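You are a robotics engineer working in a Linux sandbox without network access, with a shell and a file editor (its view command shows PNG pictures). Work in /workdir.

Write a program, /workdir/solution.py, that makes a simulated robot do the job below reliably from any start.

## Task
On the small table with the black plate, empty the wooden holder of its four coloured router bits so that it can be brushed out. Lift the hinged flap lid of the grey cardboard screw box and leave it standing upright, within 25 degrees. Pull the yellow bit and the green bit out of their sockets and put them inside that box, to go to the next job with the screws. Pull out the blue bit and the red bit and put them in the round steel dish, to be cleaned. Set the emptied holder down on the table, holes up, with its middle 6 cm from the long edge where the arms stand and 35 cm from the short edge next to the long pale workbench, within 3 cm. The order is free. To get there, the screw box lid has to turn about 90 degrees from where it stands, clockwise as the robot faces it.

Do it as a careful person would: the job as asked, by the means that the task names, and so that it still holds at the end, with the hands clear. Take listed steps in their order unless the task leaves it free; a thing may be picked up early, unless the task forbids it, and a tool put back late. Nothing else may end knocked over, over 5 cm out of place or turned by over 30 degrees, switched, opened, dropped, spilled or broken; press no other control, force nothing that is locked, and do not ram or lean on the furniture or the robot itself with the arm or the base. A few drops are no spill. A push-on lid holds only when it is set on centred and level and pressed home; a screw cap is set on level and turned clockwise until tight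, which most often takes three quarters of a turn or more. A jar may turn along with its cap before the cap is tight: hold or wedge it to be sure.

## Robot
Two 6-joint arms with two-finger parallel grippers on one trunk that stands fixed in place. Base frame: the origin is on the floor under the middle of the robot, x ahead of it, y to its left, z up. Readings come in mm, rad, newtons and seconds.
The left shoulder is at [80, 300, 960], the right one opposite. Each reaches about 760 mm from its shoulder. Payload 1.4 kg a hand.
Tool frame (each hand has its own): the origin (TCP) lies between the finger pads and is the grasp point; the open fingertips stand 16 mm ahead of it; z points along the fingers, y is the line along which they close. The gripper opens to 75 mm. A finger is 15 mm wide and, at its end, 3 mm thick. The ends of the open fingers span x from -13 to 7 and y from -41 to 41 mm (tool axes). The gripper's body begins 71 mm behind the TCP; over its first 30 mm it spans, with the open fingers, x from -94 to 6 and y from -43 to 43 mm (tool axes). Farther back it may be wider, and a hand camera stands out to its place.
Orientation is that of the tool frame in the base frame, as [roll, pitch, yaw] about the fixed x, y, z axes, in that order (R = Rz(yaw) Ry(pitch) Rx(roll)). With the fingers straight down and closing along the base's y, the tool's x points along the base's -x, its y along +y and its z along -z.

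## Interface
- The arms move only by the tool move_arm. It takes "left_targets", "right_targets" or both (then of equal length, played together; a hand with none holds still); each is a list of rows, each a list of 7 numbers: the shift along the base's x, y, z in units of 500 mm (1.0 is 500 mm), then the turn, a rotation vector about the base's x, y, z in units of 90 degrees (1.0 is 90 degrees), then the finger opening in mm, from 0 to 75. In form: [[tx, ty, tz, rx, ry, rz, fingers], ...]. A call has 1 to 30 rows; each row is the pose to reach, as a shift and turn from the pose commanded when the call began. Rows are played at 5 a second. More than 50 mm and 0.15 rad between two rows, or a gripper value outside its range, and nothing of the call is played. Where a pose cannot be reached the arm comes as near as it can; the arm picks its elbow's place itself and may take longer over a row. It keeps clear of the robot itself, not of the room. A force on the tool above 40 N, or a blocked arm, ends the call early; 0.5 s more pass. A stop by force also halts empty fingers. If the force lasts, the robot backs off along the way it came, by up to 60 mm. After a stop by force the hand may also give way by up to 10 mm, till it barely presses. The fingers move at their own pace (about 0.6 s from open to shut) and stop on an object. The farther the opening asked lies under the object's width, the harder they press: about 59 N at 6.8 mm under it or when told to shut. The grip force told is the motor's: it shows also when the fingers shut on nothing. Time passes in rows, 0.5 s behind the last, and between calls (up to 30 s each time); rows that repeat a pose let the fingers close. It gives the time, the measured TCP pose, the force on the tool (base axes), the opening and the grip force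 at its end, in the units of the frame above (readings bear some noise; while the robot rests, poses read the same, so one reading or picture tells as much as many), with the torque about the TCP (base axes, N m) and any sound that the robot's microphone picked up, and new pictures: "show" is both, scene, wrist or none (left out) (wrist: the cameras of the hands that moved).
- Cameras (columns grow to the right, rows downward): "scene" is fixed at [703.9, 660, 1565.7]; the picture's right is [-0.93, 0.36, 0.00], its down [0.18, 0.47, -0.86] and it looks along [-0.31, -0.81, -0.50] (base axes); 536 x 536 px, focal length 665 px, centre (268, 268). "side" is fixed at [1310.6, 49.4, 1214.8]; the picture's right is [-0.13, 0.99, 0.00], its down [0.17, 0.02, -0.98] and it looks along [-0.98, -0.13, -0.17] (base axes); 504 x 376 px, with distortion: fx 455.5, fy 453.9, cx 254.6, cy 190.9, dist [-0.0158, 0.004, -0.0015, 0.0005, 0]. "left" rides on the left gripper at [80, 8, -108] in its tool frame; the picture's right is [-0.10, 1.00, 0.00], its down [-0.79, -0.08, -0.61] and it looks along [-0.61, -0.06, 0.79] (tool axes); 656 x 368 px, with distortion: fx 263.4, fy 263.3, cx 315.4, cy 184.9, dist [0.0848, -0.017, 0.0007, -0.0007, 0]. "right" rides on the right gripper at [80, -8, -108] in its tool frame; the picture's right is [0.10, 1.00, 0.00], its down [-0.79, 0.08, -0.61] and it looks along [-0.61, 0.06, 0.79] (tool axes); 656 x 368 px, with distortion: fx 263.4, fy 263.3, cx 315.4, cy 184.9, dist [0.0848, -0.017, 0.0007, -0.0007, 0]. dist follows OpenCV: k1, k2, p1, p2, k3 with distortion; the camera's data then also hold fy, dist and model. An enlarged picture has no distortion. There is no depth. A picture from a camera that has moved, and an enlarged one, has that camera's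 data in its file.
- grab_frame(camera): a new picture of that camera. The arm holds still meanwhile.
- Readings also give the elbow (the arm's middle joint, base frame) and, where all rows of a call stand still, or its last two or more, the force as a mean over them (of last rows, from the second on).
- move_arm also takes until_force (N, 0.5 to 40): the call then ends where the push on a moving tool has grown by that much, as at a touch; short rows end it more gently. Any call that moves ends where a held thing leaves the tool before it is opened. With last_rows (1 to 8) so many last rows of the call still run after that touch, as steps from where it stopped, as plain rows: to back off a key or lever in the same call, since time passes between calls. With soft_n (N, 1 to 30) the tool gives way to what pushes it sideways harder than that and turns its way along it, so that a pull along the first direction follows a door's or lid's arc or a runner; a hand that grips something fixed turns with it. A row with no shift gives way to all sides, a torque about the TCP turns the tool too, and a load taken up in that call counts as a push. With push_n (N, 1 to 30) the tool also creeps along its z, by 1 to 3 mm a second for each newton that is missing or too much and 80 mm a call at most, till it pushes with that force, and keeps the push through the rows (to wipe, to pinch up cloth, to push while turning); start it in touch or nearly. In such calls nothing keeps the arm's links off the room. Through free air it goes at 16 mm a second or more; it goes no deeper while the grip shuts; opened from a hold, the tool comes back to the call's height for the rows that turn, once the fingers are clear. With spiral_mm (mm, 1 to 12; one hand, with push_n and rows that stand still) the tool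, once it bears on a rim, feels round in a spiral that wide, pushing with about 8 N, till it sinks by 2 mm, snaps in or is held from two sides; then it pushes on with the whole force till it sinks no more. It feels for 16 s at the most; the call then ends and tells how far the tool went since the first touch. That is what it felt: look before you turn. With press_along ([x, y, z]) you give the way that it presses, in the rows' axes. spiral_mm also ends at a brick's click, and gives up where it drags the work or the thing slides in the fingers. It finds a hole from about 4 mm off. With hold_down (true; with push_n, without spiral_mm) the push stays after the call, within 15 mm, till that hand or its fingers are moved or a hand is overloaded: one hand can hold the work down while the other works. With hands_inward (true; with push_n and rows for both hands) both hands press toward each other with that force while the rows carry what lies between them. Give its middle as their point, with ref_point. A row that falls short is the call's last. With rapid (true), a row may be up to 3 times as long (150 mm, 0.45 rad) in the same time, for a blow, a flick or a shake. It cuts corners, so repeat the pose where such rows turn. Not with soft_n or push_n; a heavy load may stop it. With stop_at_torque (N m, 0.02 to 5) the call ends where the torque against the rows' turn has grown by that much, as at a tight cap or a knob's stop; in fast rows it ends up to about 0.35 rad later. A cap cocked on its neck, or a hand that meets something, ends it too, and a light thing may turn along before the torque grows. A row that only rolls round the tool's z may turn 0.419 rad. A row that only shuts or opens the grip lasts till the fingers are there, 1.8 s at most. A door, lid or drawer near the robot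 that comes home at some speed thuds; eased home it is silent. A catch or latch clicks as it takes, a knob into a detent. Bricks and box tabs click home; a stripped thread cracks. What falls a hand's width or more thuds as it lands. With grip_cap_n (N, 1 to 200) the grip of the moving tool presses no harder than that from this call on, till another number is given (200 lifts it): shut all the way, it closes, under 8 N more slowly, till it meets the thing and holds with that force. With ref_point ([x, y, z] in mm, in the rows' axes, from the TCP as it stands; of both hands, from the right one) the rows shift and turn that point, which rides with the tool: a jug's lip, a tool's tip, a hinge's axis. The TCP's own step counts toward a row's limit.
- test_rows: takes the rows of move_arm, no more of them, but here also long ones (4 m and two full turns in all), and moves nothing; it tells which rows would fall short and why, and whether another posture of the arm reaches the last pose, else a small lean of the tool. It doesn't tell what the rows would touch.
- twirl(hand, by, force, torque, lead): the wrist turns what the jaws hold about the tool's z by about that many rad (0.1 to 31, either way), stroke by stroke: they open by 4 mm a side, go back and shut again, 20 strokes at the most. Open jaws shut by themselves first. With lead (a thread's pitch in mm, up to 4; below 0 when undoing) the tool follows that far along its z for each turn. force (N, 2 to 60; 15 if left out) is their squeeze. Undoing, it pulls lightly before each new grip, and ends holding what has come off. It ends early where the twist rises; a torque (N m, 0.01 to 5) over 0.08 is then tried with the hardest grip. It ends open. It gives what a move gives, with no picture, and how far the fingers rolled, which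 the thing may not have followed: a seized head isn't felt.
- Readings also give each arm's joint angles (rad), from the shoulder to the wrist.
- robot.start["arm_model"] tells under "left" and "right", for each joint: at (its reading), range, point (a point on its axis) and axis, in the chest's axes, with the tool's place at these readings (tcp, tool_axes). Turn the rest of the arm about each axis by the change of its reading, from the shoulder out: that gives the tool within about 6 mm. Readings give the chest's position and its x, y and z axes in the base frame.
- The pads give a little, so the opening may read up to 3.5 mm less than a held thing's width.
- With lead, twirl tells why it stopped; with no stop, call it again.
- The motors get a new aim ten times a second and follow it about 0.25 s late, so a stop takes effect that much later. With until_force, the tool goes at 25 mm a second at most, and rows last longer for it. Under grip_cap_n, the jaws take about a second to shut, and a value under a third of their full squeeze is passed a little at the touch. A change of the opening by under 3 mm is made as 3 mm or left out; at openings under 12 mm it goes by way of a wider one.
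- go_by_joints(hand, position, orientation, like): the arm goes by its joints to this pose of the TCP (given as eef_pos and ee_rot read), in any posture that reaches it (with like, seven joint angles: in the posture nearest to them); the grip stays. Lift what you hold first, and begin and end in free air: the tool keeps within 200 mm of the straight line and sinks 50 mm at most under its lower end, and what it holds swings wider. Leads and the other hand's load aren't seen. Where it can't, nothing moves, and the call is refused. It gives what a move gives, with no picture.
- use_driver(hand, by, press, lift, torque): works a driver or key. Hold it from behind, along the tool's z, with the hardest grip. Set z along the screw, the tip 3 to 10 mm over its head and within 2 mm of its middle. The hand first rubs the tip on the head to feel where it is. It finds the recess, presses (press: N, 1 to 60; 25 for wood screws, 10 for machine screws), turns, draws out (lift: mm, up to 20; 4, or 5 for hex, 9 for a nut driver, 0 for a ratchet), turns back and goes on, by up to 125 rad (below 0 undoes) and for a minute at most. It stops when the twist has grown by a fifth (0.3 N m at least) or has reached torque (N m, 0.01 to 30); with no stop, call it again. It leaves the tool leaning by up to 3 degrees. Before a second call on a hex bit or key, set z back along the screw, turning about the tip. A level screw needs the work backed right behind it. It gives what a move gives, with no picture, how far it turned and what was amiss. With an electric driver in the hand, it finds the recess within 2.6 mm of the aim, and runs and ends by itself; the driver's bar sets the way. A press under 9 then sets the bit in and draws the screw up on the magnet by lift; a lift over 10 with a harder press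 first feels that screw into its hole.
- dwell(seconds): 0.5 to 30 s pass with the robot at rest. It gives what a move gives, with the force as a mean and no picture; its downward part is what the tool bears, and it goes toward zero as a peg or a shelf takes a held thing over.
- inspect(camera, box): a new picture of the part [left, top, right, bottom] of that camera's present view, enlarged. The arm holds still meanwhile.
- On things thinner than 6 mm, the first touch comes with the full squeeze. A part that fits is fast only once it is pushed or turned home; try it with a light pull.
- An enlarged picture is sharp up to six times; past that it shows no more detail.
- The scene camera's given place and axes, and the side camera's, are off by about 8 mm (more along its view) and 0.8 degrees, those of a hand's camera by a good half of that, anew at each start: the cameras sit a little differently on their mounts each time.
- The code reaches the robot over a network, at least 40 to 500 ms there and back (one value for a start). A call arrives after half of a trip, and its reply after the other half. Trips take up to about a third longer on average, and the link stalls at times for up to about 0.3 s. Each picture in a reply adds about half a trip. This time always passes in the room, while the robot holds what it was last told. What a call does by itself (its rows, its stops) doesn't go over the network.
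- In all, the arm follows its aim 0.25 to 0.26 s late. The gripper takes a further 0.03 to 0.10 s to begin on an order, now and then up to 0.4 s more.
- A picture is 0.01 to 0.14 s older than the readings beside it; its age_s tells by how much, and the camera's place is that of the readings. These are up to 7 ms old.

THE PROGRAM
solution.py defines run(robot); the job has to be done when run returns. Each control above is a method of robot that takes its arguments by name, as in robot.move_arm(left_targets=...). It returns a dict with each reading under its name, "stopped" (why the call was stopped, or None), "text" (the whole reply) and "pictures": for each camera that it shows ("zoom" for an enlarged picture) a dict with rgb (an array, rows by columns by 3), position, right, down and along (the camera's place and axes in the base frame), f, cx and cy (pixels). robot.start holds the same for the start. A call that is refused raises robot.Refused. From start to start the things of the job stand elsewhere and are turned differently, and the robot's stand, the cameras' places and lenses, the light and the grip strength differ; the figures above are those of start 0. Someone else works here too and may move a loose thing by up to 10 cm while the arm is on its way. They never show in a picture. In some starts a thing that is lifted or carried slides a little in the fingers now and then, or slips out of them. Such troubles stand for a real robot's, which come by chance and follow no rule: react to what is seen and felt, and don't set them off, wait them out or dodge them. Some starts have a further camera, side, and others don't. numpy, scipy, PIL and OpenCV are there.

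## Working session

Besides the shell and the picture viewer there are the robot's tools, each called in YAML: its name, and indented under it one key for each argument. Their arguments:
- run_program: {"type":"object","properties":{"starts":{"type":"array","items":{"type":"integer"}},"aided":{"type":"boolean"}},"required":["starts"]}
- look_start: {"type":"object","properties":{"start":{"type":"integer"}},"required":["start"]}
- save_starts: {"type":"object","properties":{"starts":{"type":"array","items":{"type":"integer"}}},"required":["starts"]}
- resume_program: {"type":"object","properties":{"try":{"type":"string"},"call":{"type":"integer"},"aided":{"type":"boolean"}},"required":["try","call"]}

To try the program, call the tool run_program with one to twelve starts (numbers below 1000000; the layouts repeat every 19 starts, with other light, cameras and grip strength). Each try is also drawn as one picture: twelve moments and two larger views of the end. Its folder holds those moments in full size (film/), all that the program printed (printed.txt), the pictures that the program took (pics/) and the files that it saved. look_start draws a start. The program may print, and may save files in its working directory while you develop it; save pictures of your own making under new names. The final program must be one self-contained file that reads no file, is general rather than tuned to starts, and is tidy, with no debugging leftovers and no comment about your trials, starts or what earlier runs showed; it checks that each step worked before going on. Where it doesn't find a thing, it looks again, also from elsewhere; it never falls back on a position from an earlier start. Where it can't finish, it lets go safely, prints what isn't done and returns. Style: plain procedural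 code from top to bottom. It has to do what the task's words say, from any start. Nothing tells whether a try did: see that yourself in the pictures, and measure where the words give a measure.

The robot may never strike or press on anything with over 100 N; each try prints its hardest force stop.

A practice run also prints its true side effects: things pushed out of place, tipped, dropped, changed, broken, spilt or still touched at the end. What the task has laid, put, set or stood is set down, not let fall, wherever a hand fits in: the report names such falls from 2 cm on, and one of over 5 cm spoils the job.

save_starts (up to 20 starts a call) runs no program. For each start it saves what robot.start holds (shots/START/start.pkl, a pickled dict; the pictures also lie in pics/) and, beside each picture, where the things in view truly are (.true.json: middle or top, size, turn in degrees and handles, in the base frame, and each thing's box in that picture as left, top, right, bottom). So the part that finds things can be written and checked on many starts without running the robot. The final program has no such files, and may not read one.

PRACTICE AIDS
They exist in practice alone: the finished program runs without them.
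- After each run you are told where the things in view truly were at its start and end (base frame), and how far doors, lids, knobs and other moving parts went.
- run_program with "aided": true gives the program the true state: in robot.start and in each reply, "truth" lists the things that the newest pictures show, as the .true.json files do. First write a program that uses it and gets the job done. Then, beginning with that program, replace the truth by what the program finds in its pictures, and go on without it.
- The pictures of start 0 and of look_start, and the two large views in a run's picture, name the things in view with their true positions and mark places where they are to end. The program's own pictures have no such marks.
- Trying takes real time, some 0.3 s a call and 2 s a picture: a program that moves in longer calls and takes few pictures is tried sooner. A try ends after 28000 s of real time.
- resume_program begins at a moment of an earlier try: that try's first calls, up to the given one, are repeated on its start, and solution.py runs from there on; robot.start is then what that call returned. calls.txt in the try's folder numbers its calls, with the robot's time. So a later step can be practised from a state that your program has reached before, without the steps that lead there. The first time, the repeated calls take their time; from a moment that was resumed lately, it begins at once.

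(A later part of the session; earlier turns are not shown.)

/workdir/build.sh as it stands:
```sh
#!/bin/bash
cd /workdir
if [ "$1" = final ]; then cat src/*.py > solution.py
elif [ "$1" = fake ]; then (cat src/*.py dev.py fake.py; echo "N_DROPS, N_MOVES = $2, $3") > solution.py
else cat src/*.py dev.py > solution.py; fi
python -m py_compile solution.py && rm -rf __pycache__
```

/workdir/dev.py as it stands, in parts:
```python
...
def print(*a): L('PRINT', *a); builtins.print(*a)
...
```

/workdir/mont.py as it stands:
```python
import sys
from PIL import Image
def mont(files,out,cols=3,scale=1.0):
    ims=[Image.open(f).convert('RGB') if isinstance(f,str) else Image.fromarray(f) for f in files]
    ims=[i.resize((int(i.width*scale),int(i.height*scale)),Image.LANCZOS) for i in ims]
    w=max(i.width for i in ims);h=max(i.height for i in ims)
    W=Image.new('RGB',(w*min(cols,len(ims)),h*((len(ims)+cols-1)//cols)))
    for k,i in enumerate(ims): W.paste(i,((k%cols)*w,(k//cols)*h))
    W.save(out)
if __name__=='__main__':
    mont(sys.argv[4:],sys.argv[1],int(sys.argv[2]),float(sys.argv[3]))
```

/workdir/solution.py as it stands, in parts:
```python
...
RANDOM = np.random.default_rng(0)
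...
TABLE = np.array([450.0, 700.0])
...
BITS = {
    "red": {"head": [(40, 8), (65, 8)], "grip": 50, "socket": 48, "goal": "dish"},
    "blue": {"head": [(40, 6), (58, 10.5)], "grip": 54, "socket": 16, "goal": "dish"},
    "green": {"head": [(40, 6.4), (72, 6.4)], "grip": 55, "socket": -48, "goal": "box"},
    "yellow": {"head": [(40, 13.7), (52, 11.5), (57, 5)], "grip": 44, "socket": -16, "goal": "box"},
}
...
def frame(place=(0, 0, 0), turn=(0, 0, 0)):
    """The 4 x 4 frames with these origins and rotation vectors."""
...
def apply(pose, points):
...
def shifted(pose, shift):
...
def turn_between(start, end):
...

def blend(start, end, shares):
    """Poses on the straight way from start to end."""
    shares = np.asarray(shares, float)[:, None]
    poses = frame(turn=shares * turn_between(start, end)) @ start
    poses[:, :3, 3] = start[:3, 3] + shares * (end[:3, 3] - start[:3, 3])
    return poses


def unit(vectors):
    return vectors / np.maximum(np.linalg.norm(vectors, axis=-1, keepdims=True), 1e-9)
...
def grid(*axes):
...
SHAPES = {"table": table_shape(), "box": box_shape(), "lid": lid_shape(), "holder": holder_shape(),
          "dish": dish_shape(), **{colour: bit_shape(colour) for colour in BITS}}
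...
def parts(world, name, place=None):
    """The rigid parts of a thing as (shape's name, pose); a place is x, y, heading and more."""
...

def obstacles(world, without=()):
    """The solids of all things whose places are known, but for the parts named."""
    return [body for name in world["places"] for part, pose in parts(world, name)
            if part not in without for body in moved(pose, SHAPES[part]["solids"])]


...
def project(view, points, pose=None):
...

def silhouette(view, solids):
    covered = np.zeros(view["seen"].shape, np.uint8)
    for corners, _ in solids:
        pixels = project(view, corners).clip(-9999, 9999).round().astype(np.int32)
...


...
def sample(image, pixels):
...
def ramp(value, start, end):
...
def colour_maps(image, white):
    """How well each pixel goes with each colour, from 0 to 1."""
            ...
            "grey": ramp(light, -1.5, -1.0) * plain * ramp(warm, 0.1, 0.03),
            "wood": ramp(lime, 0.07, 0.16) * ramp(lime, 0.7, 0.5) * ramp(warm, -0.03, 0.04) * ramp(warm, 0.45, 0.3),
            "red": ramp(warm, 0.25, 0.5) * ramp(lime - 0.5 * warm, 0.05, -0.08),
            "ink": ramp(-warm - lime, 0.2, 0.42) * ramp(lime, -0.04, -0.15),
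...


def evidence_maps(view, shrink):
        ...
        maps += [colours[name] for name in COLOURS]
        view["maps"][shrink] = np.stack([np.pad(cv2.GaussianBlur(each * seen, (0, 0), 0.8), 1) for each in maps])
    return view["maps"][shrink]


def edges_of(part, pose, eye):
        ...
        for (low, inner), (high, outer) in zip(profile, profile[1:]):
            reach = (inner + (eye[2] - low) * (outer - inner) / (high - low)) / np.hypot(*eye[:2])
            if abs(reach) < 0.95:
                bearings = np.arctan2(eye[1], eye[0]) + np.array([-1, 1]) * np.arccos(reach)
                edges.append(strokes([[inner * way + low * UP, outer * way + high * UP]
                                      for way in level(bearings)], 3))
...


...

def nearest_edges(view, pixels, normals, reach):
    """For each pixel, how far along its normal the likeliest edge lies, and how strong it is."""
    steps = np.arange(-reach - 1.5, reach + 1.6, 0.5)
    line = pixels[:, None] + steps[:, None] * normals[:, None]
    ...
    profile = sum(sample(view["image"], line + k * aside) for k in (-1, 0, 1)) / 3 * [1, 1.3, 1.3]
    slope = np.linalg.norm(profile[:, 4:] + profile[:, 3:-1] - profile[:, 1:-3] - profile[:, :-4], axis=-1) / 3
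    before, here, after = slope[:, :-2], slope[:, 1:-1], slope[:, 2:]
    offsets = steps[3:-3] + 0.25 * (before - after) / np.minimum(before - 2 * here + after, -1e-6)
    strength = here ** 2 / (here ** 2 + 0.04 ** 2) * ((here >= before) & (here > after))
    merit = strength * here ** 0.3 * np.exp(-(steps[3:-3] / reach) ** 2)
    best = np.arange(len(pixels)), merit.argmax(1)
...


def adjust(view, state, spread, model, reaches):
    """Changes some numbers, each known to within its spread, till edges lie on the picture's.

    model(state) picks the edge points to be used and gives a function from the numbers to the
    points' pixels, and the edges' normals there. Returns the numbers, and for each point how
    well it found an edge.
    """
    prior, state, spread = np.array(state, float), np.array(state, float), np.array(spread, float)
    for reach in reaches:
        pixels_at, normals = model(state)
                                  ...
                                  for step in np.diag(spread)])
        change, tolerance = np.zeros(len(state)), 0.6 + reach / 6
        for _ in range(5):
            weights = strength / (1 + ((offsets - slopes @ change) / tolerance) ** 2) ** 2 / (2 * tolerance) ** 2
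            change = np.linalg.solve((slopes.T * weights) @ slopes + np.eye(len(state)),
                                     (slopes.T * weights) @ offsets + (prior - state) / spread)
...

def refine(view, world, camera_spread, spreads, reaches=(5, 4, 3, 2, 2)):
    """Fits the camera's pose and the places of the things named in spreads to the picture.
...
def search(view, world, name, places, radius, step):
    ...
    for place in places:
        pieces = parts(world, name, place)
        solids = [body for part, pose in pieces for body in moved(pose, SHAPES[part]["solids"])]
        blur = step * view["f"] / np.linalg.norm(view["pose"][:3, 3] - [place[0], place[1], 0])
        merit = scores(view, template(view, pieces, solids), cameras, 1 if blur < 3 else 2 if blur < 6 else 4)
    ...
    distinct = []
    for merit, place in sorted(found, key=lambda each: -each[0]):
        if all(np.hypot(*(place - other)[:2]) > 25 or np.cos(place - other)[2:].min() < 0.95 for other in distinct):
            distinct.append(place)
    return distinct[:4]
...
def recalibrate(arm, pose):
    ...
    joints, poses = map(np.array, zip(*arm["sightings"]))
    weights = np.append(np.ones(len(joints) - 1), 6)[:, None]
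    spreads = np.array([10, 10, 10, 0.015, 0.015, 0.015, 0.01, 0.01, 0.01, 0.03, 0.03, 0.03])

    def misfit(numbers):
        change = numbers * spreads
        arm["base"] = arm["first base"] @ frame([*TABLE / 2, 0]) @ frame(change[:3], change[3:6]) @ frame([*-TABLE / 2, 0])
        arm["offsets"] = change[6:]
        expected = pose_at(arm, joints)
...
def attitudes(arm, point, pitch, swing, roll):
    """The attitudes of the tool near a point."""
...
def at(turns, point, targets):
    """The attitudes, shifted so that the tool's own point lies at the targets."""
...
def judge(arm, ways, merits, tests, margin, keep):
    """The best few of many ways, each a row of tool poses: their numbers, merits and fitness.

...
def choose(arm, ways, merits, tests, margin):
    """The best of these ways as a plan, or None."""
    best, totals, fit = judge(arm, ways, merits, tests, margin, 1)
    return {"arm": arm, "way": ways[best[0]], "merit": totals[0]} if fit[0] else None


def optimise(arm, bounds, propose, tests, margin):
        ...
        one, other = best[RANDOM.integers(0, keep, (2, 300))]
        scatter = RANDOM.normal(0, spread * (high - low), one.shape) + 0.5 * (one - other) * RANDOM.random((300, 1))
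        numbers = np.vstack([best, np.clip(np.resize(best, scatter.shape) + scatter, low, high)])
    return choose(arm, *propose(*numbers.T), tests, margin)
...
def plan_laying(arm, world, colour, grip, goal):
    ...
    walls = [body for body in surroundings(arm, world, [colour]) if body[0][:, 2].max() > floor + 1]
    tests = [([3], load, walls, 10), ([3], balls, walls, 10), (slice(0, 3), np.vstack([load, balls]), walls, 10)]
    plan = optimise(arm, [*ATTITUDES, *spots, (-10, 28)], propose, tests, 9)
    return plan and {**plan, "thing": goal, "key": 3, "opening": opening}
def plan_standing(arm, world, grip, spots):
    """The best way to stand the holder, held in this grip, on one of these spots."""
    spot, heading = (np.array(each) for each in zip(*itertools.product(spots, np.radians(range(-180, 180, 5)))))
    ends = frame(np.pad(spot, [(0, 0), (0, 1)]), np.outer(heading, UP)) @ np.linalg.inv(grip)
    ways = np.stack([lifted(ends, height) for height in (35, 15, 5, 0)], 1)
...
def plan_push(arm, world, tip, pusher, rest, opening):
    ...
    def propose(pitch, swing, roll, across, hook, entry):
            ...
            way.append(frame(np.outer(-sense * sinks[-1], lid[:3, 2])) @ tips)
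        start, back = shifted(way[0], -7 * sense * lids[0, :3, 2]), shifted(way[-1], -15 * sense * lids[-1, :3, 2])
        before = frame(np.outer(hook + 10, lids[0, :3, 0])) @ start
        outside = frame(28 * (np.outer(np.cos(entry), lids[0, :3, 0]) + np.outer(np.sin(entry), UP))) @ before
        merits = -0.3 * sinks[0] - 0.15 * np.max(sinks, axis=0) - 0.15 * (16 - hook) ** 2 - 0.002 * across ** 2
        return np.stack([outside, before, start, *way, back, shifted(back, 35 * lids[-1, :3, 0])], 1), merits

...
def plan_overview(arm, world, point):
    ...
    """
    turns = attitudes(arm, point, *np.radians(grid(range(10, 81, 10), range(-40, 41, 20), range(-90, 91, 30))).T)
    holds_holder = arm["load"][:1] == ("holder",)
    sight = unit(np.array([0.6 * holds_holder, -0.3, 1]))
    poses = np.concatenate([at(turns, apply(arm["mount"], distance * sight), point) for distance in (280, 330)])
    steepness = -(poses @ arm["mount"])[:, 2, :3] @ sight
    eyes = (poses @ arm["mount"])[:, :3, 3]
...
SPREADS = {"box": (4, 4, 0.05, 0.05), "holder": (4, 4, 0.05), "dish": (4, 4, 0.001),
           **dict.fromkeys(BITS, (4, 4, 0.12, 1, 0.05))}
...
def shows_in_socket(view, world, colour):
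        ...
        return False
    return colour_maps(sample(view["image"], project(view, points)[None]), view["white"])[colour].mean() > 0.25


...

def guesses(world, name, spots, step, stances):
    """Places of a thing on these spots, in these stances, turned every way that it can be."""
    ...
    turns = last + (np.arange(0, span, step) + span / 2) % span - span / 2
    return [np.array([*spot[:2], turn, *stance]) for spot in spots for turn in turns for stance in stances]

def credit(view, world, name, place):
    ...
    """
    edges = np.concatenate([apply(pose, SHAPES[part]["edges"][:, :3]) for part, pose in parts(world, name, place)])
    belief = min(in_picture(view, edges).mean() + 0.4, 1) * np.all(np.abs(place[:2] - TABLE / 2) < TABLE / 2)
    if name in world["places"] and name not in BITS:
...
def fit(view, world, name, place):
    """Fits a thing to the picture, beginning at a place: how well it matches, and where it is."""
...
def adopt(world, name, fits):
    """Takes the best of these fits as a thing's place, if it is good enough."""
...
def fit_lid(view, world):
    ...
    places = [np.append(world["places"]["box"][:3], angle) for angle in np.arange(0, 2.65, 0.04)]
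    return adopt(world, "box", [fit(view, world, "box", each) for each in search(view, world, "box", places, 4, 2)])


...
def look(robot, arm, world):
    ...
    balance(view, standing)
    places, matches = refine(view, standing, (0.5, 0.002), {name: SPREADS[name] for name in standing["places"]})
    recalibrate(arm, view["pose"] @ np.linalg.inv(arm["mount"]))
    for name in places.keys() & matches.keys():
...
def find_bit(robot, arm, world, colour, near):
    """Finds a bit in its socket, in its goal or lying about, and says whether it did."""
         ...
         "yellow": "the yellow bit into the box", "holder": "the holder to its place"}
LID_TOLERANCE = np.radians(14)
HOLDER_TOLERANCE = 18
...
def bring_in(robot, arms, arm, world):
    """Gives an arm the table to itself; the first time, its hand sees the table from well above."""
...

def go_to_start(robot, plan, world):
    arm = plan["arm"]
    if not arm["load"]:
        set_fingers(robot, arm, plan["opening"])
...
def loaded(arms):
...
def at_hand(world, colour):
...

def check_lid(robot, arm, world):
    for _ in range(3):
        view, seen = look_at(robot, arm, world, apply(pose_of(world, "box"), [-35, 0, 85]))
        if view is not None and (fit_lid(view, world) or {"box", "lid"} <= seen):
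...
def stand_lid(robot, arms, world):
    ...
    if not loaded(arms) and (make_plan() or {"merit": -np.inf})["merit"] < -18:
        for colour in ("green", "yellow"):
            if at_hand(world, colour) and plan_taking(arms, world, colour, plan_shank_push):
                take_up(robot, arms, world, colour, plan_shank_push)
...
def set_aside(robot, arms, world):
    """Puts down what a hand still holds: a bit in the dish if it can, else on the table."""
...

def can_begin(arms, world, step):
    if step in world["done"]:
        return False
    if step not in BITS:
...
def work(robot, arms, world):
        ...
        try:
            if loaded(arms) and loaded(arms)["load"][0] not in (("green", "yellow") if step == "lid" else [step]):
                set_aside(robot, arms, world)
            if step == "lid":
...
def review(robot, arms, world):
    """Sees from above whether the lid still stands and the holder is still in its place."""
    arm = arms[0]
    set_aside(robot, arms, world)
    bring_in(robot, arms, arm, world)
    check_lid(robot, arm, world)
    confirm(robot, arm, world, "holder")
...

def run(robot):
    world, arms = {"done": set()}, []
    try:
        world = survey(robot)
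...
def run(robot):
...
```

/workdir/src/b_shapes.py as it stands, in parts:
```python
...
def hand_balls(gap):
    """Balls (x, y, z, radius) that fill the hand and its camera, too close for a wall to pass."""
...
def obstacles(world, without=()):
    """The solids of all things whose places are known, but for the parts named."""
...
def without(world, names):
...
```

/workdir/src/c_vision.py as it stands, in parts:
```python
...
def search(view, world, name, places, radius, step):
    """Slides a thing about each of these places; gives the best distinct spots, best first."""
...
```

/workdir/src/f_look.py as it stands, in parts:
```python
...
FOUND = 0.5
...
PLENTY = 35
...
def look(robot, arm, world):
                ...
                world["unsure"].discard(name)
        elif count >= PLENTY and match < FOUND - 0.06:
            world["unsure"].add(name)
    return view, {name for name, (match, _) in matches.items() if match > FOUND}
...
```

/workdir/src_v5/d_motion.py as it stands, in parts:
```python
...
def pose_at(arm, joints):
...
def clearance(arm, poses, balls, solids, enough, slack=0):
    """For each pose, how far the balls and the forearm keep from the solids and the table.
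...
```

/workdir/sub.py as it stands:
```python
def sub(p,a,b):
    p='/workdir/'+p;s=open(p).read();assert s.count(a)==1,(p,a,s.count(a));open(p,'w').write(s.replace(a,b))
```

View /workdir/runs/020_start58/film.png

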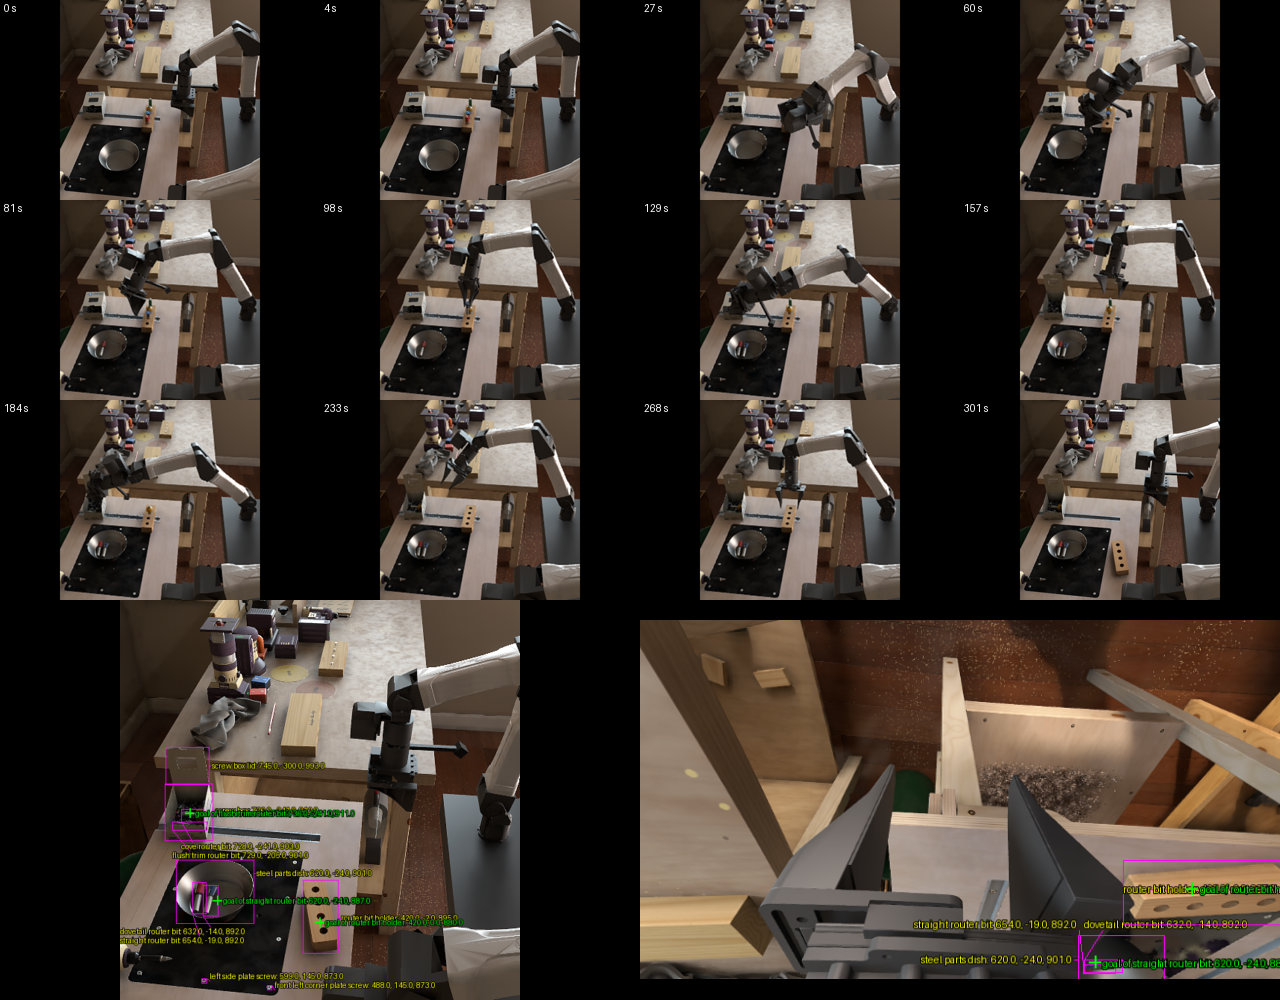

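```bash
cd /workdir && cat > t45.py <<'EOF'
exec(open('tv.py').read())
import pickle,re,glob
rec=pickle.load(open('runs/020_start58/rec.pkl','rb'));plays=pickle.load(open('runs/020_start58/plays.pkl','rb'))
r=[x for x in rec if x['n']==16][0];arm,w=pickle.loads(r['before'])
for i in range(2,8):
    h,cmd,tgt,j,load,pos,rot=plays[i]
    poses=pose_at(arm,cmd);print(i,poses[-1,:3,3].round(),'clearance to dish',clearance(arm,poses,hand_balls(75),obstacles(without(w,['box','holder'])),200,500).min().round())
M={}
for d in sorted(glob.glob('runs/01[3-5]_start*')+glob.glob('runs/020_start*')):
    for l in open(d+'/log.txt'):
        if ' look ' in l and 'FAILED' not in l:
            first=re.search(r'0\.\d\d: (.*?)( \|\||dish \[)',l)
            for n,m,c in re.findall(r'([bdh])(0\.\d+)/(\d+)',first[1] if first else ''):
                if int(c)<35: M.setdefault(n,[]).append((float(m),d[5:],l.split()[1],int(c)))
for n in M: print(n,len(M[n]),sorted(M[n])[:14])
EOF
python t45.py | tr -d "'"
```

```text
2 [ 79. 166. 180.] clearance to dish 191.0
3 [255.  72. 179.] clearance to dish 192.0
4 [107. 282. 183.] clearance to dish 121.0
5 [109. 218.  85.] clearance to dish 43.0
6 [109. 218.  85.] clearance to dish 62.0
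7 [104. 224.  82.] clearance to dish 58.0
d 90 [(0.17, 020_start58, #16, 22), (0.25, 020_start58, #19, 24), (0.45, 014_start20, #18, 25), (0.47, 020_start71, #82, 32), (0.49, 015_start56, #129, 27), (0.49, 015_start56, #133, 25), (0.49, 020_start60, #107, 30), (0.5, 014_start29, #69, 34), (0.5, 020_start60, #102, 32), (0.5, 020_start72, #121, 20), (0.5, 020_start72, #125, 21), (0.51, 014_start26, #119, 30), (0.51, 020_start66, #80, 29), (0.52, 013_start15, #134, 29)]
b 41 [(0.4, 020_start66, #10, 30), (0.41, 020_start59, #37, 21), (0.41, 020_start59, #40, 28), (0.42, 020_start59, #108, 23), (0.43, 020_start61, #108, 28), (0.45, 014_start20, #10, 33), (0.45, 014_start21, #37, 28), (0.46, 014_start23, #54, 26), (0.46, 015_start46, #50, 31), (0.47, 015_start46, #47, 34), (0.49, 014_start23, #58, 25), (0.49, 020_start61, #105, 25), (0.5, 014_start23, #29, 33), (0.5, 020_start59, #105, 27)]
h 43 [(0.45, 014_start24, #71, 25), (0.51, 014_start20, #14, 27), (0.51, 014_start21, #60, 33), (0.52, 014_start23, #63, 27), (0.54, 020_start59, #27, 31), (0.54, 020_start61, #63, 32), (0.56, 020_start57, #61, 24), (0.56, 020_start60, #25, 33), (0.57, 020_start71, #24, 26), (0.57, 020_start72, #25, 33), (0.58, 020_start61, #27, 26), (0.59, 020_start61, #22, 31), (0.59, 020_start72, #30, 30), (0.61, 014_start20, #45, 34)]
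```

```bash
cd /workdir && python - <<'EOF'
from sub import sub
sub('src/f_look.py','''        elif count >= PLENTY and match < FOUND - 0.06:
''','''        elif match < FOUND - 0.06 and (count >= PLENTY or match < FOUND - 0.18 and name not in BITS):
''')
EOF
./build.sh final; python - <<'EOF'
import ast,collections
src=open('/workdir/solution.py').read();t=ast.parse(src)
uses=collections.Counter(n.id for n in ast.walk(t) if isinstance(n,ast.Name) and isinstance(n.ctx,ast.Load))
for n in t.body:
    names=[n.name] if isinstance(n,(ast.FunctionDef,ast.ClassDef)) else [a.asname or a.name for a in n.names] if isinstance(n,(ast.Import,ast.ImportFrom)) else [x.id for tg in getattr(n,'targets',[]) for x in ast.walk(tg) if isinstance(x,ast.Name)]
    for k in names:
        if not uses[k]: print('unused',k)
top={n.name for n in t.body if isinstance(n,ast.FunctionDef)}
for f in t.body:
    if isinstance(f,ast.FunctionDef):
        loads={n.id for n in ast.walk(f) if isinstance(n,ast.Name) and isinstance(n.ctx,ast.Load)}
        stores={n.id for n in ast.walk(f) if isinstance(n,ast.Name) and isinstance(n.ctx,ast.Store)}|{a.arg for n in ast.walk(f) if isinstance(n,ast.arguments) for a in n.args}
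        if stores-loads-{'_'}: print(f.name,'unused locals',stores-loads-{'_'})
        if stores&top: print(f.name,'shadows',stores&top)
for i,l in enumerate(src.split('\n'),1):
    if len(l)>110: print(i,len(l),l.strip()[:60])
EOF
```

```text
unused blend
unused run
obstacles shadows {'without'}
edges_of shadows {'reach'}
nearest_edges shadows {'reach'}
adjust shadows {'reach'}
choose shadows {'fit'}
guesses shadows {'stances'}
512 116 "wood": ramp(lime, 0.07, 0.16) * ramp(lime, 0.7, 0.5) * ramp
534 113 view["maps"][shrink] = np.stack([np.pad(cv2.GaussianBlur(eac
624 111 slope = np.linalg.norm(profile[:, 4:] + profile[:, 3:-1] - p
651 113 weights = strength / (1 + ((offsets - slopes @ change) / tol
747 116 if all(np.hypot(*(place - other)[:2]) > 25 or np.cos(place -
818 123 arm["base"] = arm["first base"] @ frame([*TABLE / 2, 0]) @ f
1018 116 scatter = RANDOM.normal(0, spread * (high - low), one.shape)
1123 113 tests = [([3], load, walls, 10), ([3], balls, walls, 10), (s
1130 112 spot, heading = (np.array(each) for each in zip(*itertools.p
1177 115 start, back = shifted(way[0], -7 * sense * lids[0, :3, 2]), 
1180 111 merits = -0.3 * sinks[0] - 0.15 * np.max(sinks, axis=0) - 0.
1232 113 turns = attitudes(arm, point, *np.radians(grid(range(10, 81,
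1235 112 poses = np.concatenate([at(turns, apply(arm["mount"], distan
1310 111 return colour_maps(sample(view["image"], project(view, point
1337 115 edges = np.concatenate([apply(pose, SHAPES[part]["edges"][:,
1371 116 return adopt(world, "box", [fit(view, world, "box", each) fo
1450 112 places, matches = refine(view, standing, (0.5, 0.002), {name
1818 114 if loaded(arms) and loaded(arms)["load"][0] not in (("green"
```

```bash
cd /workdir && rm -rf src_v6 && cp -r src src_v6 && python - <<'EOF'
from sub import sub
A,B,C,D,E,F,G=['src/%s.py'%n for n in 'a_geom b_shapes c_vision d_motion e_plan f_look g_job'.split()]
sub(A,'''def blend(start, end, shares):
    """Poses on the straight way from start to end."""
    shares = np.asarray(shares, float)[:, None]
    poses = frame(turn=shares * turn_between(start, end)) @ start
    poses[:, :3, 3] = start[:3, 3] + shares * (end[:3, 3] - start[:3, 3])
    return poses


''','')
sub(B,'def obstacles(world, without=()):','def obstacles(world, but=()):')
sub(B,'if part not in without for body','if part not in but for body')
sub(C,'''            "wood": ramp(lime, 0.07, 0.16) * ramp(lime, 0.7, 0.5) * ramp(warm, -0.03, 0.04) * ramp(warm, 0.45, 0.3),
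''','''            "wood": (ramp(lime, 0.07, 0.16) * ramp(lime, 0.7, 0.5)
                     * ramp(warm, -0.03, 0.04) * ramp(warm, 0.45, 0.3)),
''')
sub(C,'''        view["maps"][shrink] = np.stack([np.pad(cv2.GaussianBlur(each * seen, (0, 0), 0.8), 1) for each in maps])
''','''        view["maps"][shrink] = np.stack([np.pad(cv2.GaussianBlur(each * seen, (0, 0), 0.8), 1)
                                         for each in maps])
''')
sub(C,'''            reach = (inner + (eye[2] - low) * (outer - inner) / (high - low)) / np.hypot(*eye[:2])
            if abs(reach) < 0.95:
                bearings = np.arctan2(eye[1], eye[0]) + np.array([-1, 1]) * np.arccos(reach)
''','''            cosine = (inner + (eye[2] - low) * (outer - inner) / (high - low)) / np.hypot(*eye[:2])
            if abs(cosine) < 0.95:
                bearings = np.arctan2(eye[1], eye[0]) + np.array([-1, 1]) * np.arccos(cosine)
''')
sub(C,'def nearest_edges(view, pixels, normals, reach):','def nearest_edges(view, pixels, normals, span):')
sub(C,'np.arange(-reach - 1.5, reach + 1.6, 0.5)','np.arange(-span - 1.5, span + 1.6, 0.5)')
sub(C,'(steps[3:-3] / reach)','(steps[3:-3] / span)')
sub(C,'''    slope = np.linalg.norm(profile[:, 4:] + profile[:, 3:-1] - profile[:, 1:-3] - profile[:, :-4], axis=-1) / 3
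''','''    contrast = profile[:, 4:] + profile[:, 3:-1] - profile[:, 1:-3] - profile[:, :-4]
    slope = np.linalg.norm(contrast, axis=-1) / 3
''')
sub(C,'def adjust(view, state, spread, model, reaches):','def adjust(view, state, spread, model, spans):')
sub(C,'''    points' pixels, and the edges' normals there. Returns the numbers, and for each point how
    well it found an edge.
''','''    points' pixels, and the edges' normals there. Each round seeks edges within a span of pixels.
    Returns the numbers, and for each point how well it found an edge.
''')
sub(C,'    for reach in reaches:','    for span in spans:')
sub(C,'nearest_edges(view, pixels, normals, reach)','nearest_edges(view, pixels, normals, span)')
sub(C,'0.6 + reach / 6','0.6 + span / 6')
sub(C,'''            weights = strength / (1 + ((offsets - slopes @ change) / tolerance) ** 2) ** 2 / (2 * tolerance) ** 2
''','''            misses = (offsets - slopes @ change) / tolerance
            weights = strength / (1 + misses ** 2) ** 2 / (2 * tolerance) ** 2
''')
sub(C,'spreads, reaches=(5, 4, 3, 2, 2)):','spreads, spans=(5, 4, 3, 2, 2)):')
sub(C,'model, reaches)','model, spans)')
sub(C,'''    for merit, place in sorted(found, key=lambda each: -each[0]):
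        if all(np.hypot(*(place - other)[:2]) > 25 or np.cos(place - other)[2:].min() < 0.95 for other in distinct):
''','''    for _, place in sorted(found, key=lambda each: -each[0]):
        if all(np.hypot(*(place - other)[:2]) > 25 or np.cos(place - other)[2:].min() < 0.95
               for other in distinct):
''')
sub(D,'''        arm["base"] = arm["first base"] @ frame([*TABLE / 2, 0]) @ frame(change[:3], change[3:6]) @ frame([*-TABLE / 2, 0])
''','''        arm["base"] = arm["first base"] @ frame(middle + change[:3], change[3:6]) @ frame(-middle)
''')
sub(D,'''    weights = np.append(np.ones(len(joints) - 1), 6)[:, None]
''','''    weights, middle = np.append(np.ones(len(joints) - 1), 6)[:, None], np.append(TABLE / 2, 0)
''')
sub(E,'''    best, totals, fit = judge(arm, ways, merits, tests, margin, 1)
    return {"arm": arm, "way": ways[best[0]], "merit": totals[0]} if fit[0] else None
''','''    best, totals, usable = judge(arm, ways, merits, tests, margin, 1)
    return {"arm": arm, "way": ways[best[0]], "merit": totals[0]} if usable[0] else None
''')
sub(E,'''their numbers, merits and fitness.''','''their numbers, merits and which will do.''')
sub(E,'''        scatter = RANDOM.normal(0, spread * (high - low), one.shape) + 0.5 * (one - other) * RANDOM.random((300, 1))
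''','''        scatter = RANDOM.normal(0, spread * (high - low), one.shape)
        scatter += 0.5 * (one - other) * RANDOM.random((300, 1))
''')
sub(E,'''    tests = [([3], load, walls, 10), ([3], balls, walls, 10), (slice(0, 3), np.vstack([load, balls]), walls, 10)]
''','''    tests = [([3], load, walls, 10), ([3], balls, walls, 10),
             (slice(0, 3), np.vstack([load, balls]), walls, 10)]
''')
sub(E,'''    spot, heading = (np.array(each) for each in zip(*itertools.product(spots, np.radians(range(-180, 180, 5)))))
''','''    spot, heading = map(np.array, zip(*itertools.product(spots, np.radians(range(-180, 180, 5)))))
''')
sub(E,'''        start, back = shifted(way[0], -7 * sense * lids[0, :3, 2]), shifted(way[-1], -15 * sense * lids[-1, :3, 2])
''','''        start = shifted(way[0], -7 * sense * lids[0, :3, 2])
        back = shifted(way[-1], -15 * sense * lids[-1, :3, 2])
''')
sub(E,'''        merits = -0.3 * sinks[0] - 0.15 * np.max(sinks, axis=0) - 0.15 * (16 - hook) ** 2 - 0.002 * across ** 2
''','''        merits = -0.3 * sinks[0] - 0.15 * (np.max(sinks, axis=0) + (16 - hook) ** 2) - 0.002 * across ** 2
''')
sub(E,'''    turns = attitudes(arm, point, *np.radians(grid(range(10, 81, 10), range(-40, 41, 20), range(-90, 91, 30))).T)
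''','''    angles = np.radians(grid(range(10, 81, 10), range(-40, 41, 20), range(-90, 91, 30)))
    turns = attitudes(arm, point, *angles.T)
''')
sub(E,'''    poses = np.concatenate([at(turns, apply(arm["mount"], distance * sight), point) for distance in (280, 330)])
''','''    poses = np.concatenate([at(turns, apply(arm["mount"], far * sight), point) for far in (280, 330)])
''')
sub(F,'''    return colour_maps(sample(view["image"], project(view, points)[None]), view["white"])[colour].mean() > 0.25
''','''    shown = sample(view["image"], project(view, points)[None])
    return colour_maps(shown, view["white"])[colour].mean() > 0.25
''')
sub(F,'def guesses(world, name, spots, step, stances):','def guesses(world, name, spots, step, postures):')
sub(F,'for turn in turns for stance in stances]','for turn in turns for stance in postures]')
sub(F,'''    edges = np.concatenate([apply(pose, SHAPES[part]["edges"][:, :3]) for part, pose in parts(world, name, place)])
''','''    pieces = parts(world, name, place)
    edges = np.concatenate([apply(pose, SHAPES[part]["edges"][:, :3]) for part, pose in pieces])
''')
sub(F,'''    return adopt(world, "box", [fit(view, world, "box", each) for each in search(view, world, "box", places, 4, 2)])
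''','''    likeliest = search(view, world, "box", places, 4, 2)
    return adopt(world, "box", [fit(view, world, "box", place) for place in likeliest])
''')
sub(F,'''    places, matches = refine(view, standing, (0.5, 0.002), {name: SPREADS[name] for name in standing["places"]})
''','''    spreads = {name: SPREADS[name] for name in standing["places"]}
    places, matches = refine(view, standing, (0.5, 0.002), spreads)
''')
sub(G,'''            if loaded(arms) and loaded(arms)["load"][0] not in (("green", "yellow") if step == "lid" else [step]):
''','''            if loaded(arms) and loaded(arms)["load"][0] not in (HOOKS if step == "lid" else [step]):
''')
sub(G,'''        for colour in ("green", "yellow"):
''','''        for colour in HOOKS:
''')
sub(G,'''LID_TOLERANCE =''','''# The bits that go into the box anyway, and whose shanks can lift its lid on the way.
HOOKS = ("green", "yellow")
LID_TOLERANCE =''')
sub(G,'''    """Sees from above whether the lid still stands and the holder is still in its place."""
    arm = arms[0]
    set_aside(robot, arms, world)
    bring_in(robot, arms, arm, world)
''','''    """Looks once more for lost bits, and whether the lid and the holder are still as they were left."""
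    arm = arms[0]
    set_aside(robot, arms, world)
    bring_in(robot, arms, arm, world)
    for colour in BITS:
        if colour not in world["done"] and not at_hand(world, colour):
            find_bit(robot, arm, world, colour, TABLE / 2)
''')
EOF
./build.sh final; grep -n 'without=' solution.py; awk 'length>110' solution.py | wc -l; python - <<'EOF'
import ast
t=ast.parse(open('/workdir/solution.py').read())
print([f.name for f in t.body if isinstance(f,ast.FunctionDef) and not ast.get_docstring(f) and f.end_lineno-f.lineno>=5])
EOF
grep -n '#' solution.py | grep -v -- '-----' | cut -c1-130
```

```text
0
['table_shape', 'dish_shape', 'hand_solids', 'silhouette', 'go_to_start', 'check_lid', 'can_begin', 'run']
30:# A bit's head as (height over its foot, radius), the height to grip it at, its place along the
31:# holder and its goal.
273:# The drill on the table's far corner, and what lies on the pale workbench.
275:# A finger's plate as (z, x of its slanting edge, thickness) in the tool's frame.
779:# How far each joint stays behind its command, by its friction.
783:# How far a held thing may slide between the pads on its way.
958:# The point of the pads that takes a thing, in the tool's frame.
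960:# The bounds of the tool's pitch, swing and roll.
1252:# How far a fit may change each number of a thing's place, and the match that counts as found.
1256:# So many edge points in view tell for sure whether a thing is there.
1561:# The bits that go into the box anyway, and whose shanks can lift its lid on the way.
```

```bash
cd /workdir && python - <<'EOF'
from sub import sub
A,B,C,D,E,F,G=['src/%s.py'%n for n in 'a_geom b_shapes c_vision d_motion e_plan f_look g_job'.split()]
sub(C,'''def silhouette(view, solids):
''','''def silhouette(view, solids):
    """The pixels that these solids cover."""
''')
sub(G,'''def go_to_start(robot, plan, world):
''','''def go_to_start(robot, plan, world):
    """Brings a hand to the first pose of its plan; if it is empty, with the fingers set for it."""
''')
sub(G,'''def check_lid(robot, arm, world):
''','''def check_lid(robot, arm, world):
    """Measures the lid's angle from above."""
''')
sub(G,'''def can_begin(arms, world, step):
''','''def can_begin(arms, world, step):
    """Whether a step is still to do, and what it needs is there: its bit, an open box, an empty holder."""
''')
sub(G,'''def run(robot):
''','''def run(robot):
    """Does the job, draws the hands clear and prints what is not done."""
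''')
EOF
./build.sh final; awk 'length>110' solution.py | wc -l; python t20.py 2 | cut -c1-220; cp solution.py final_v1.py; md5sum solution.py
```

```text
0
2 r r-2/1.01 s45>-10/0.90 f19 t54 | b r-1/1.14 s35>-10/0.93 f22 t48 | LID r-1/1.15 | g r-1/1.05 s25>-4/1.47 f16 t60 | y r-4/1.92 s55>-5/0.99 f17 t60 | h r-1/1.03 s30>-2/0.94 11s
28be472db6075f3e917306b49e3b58bb  solution.py
```

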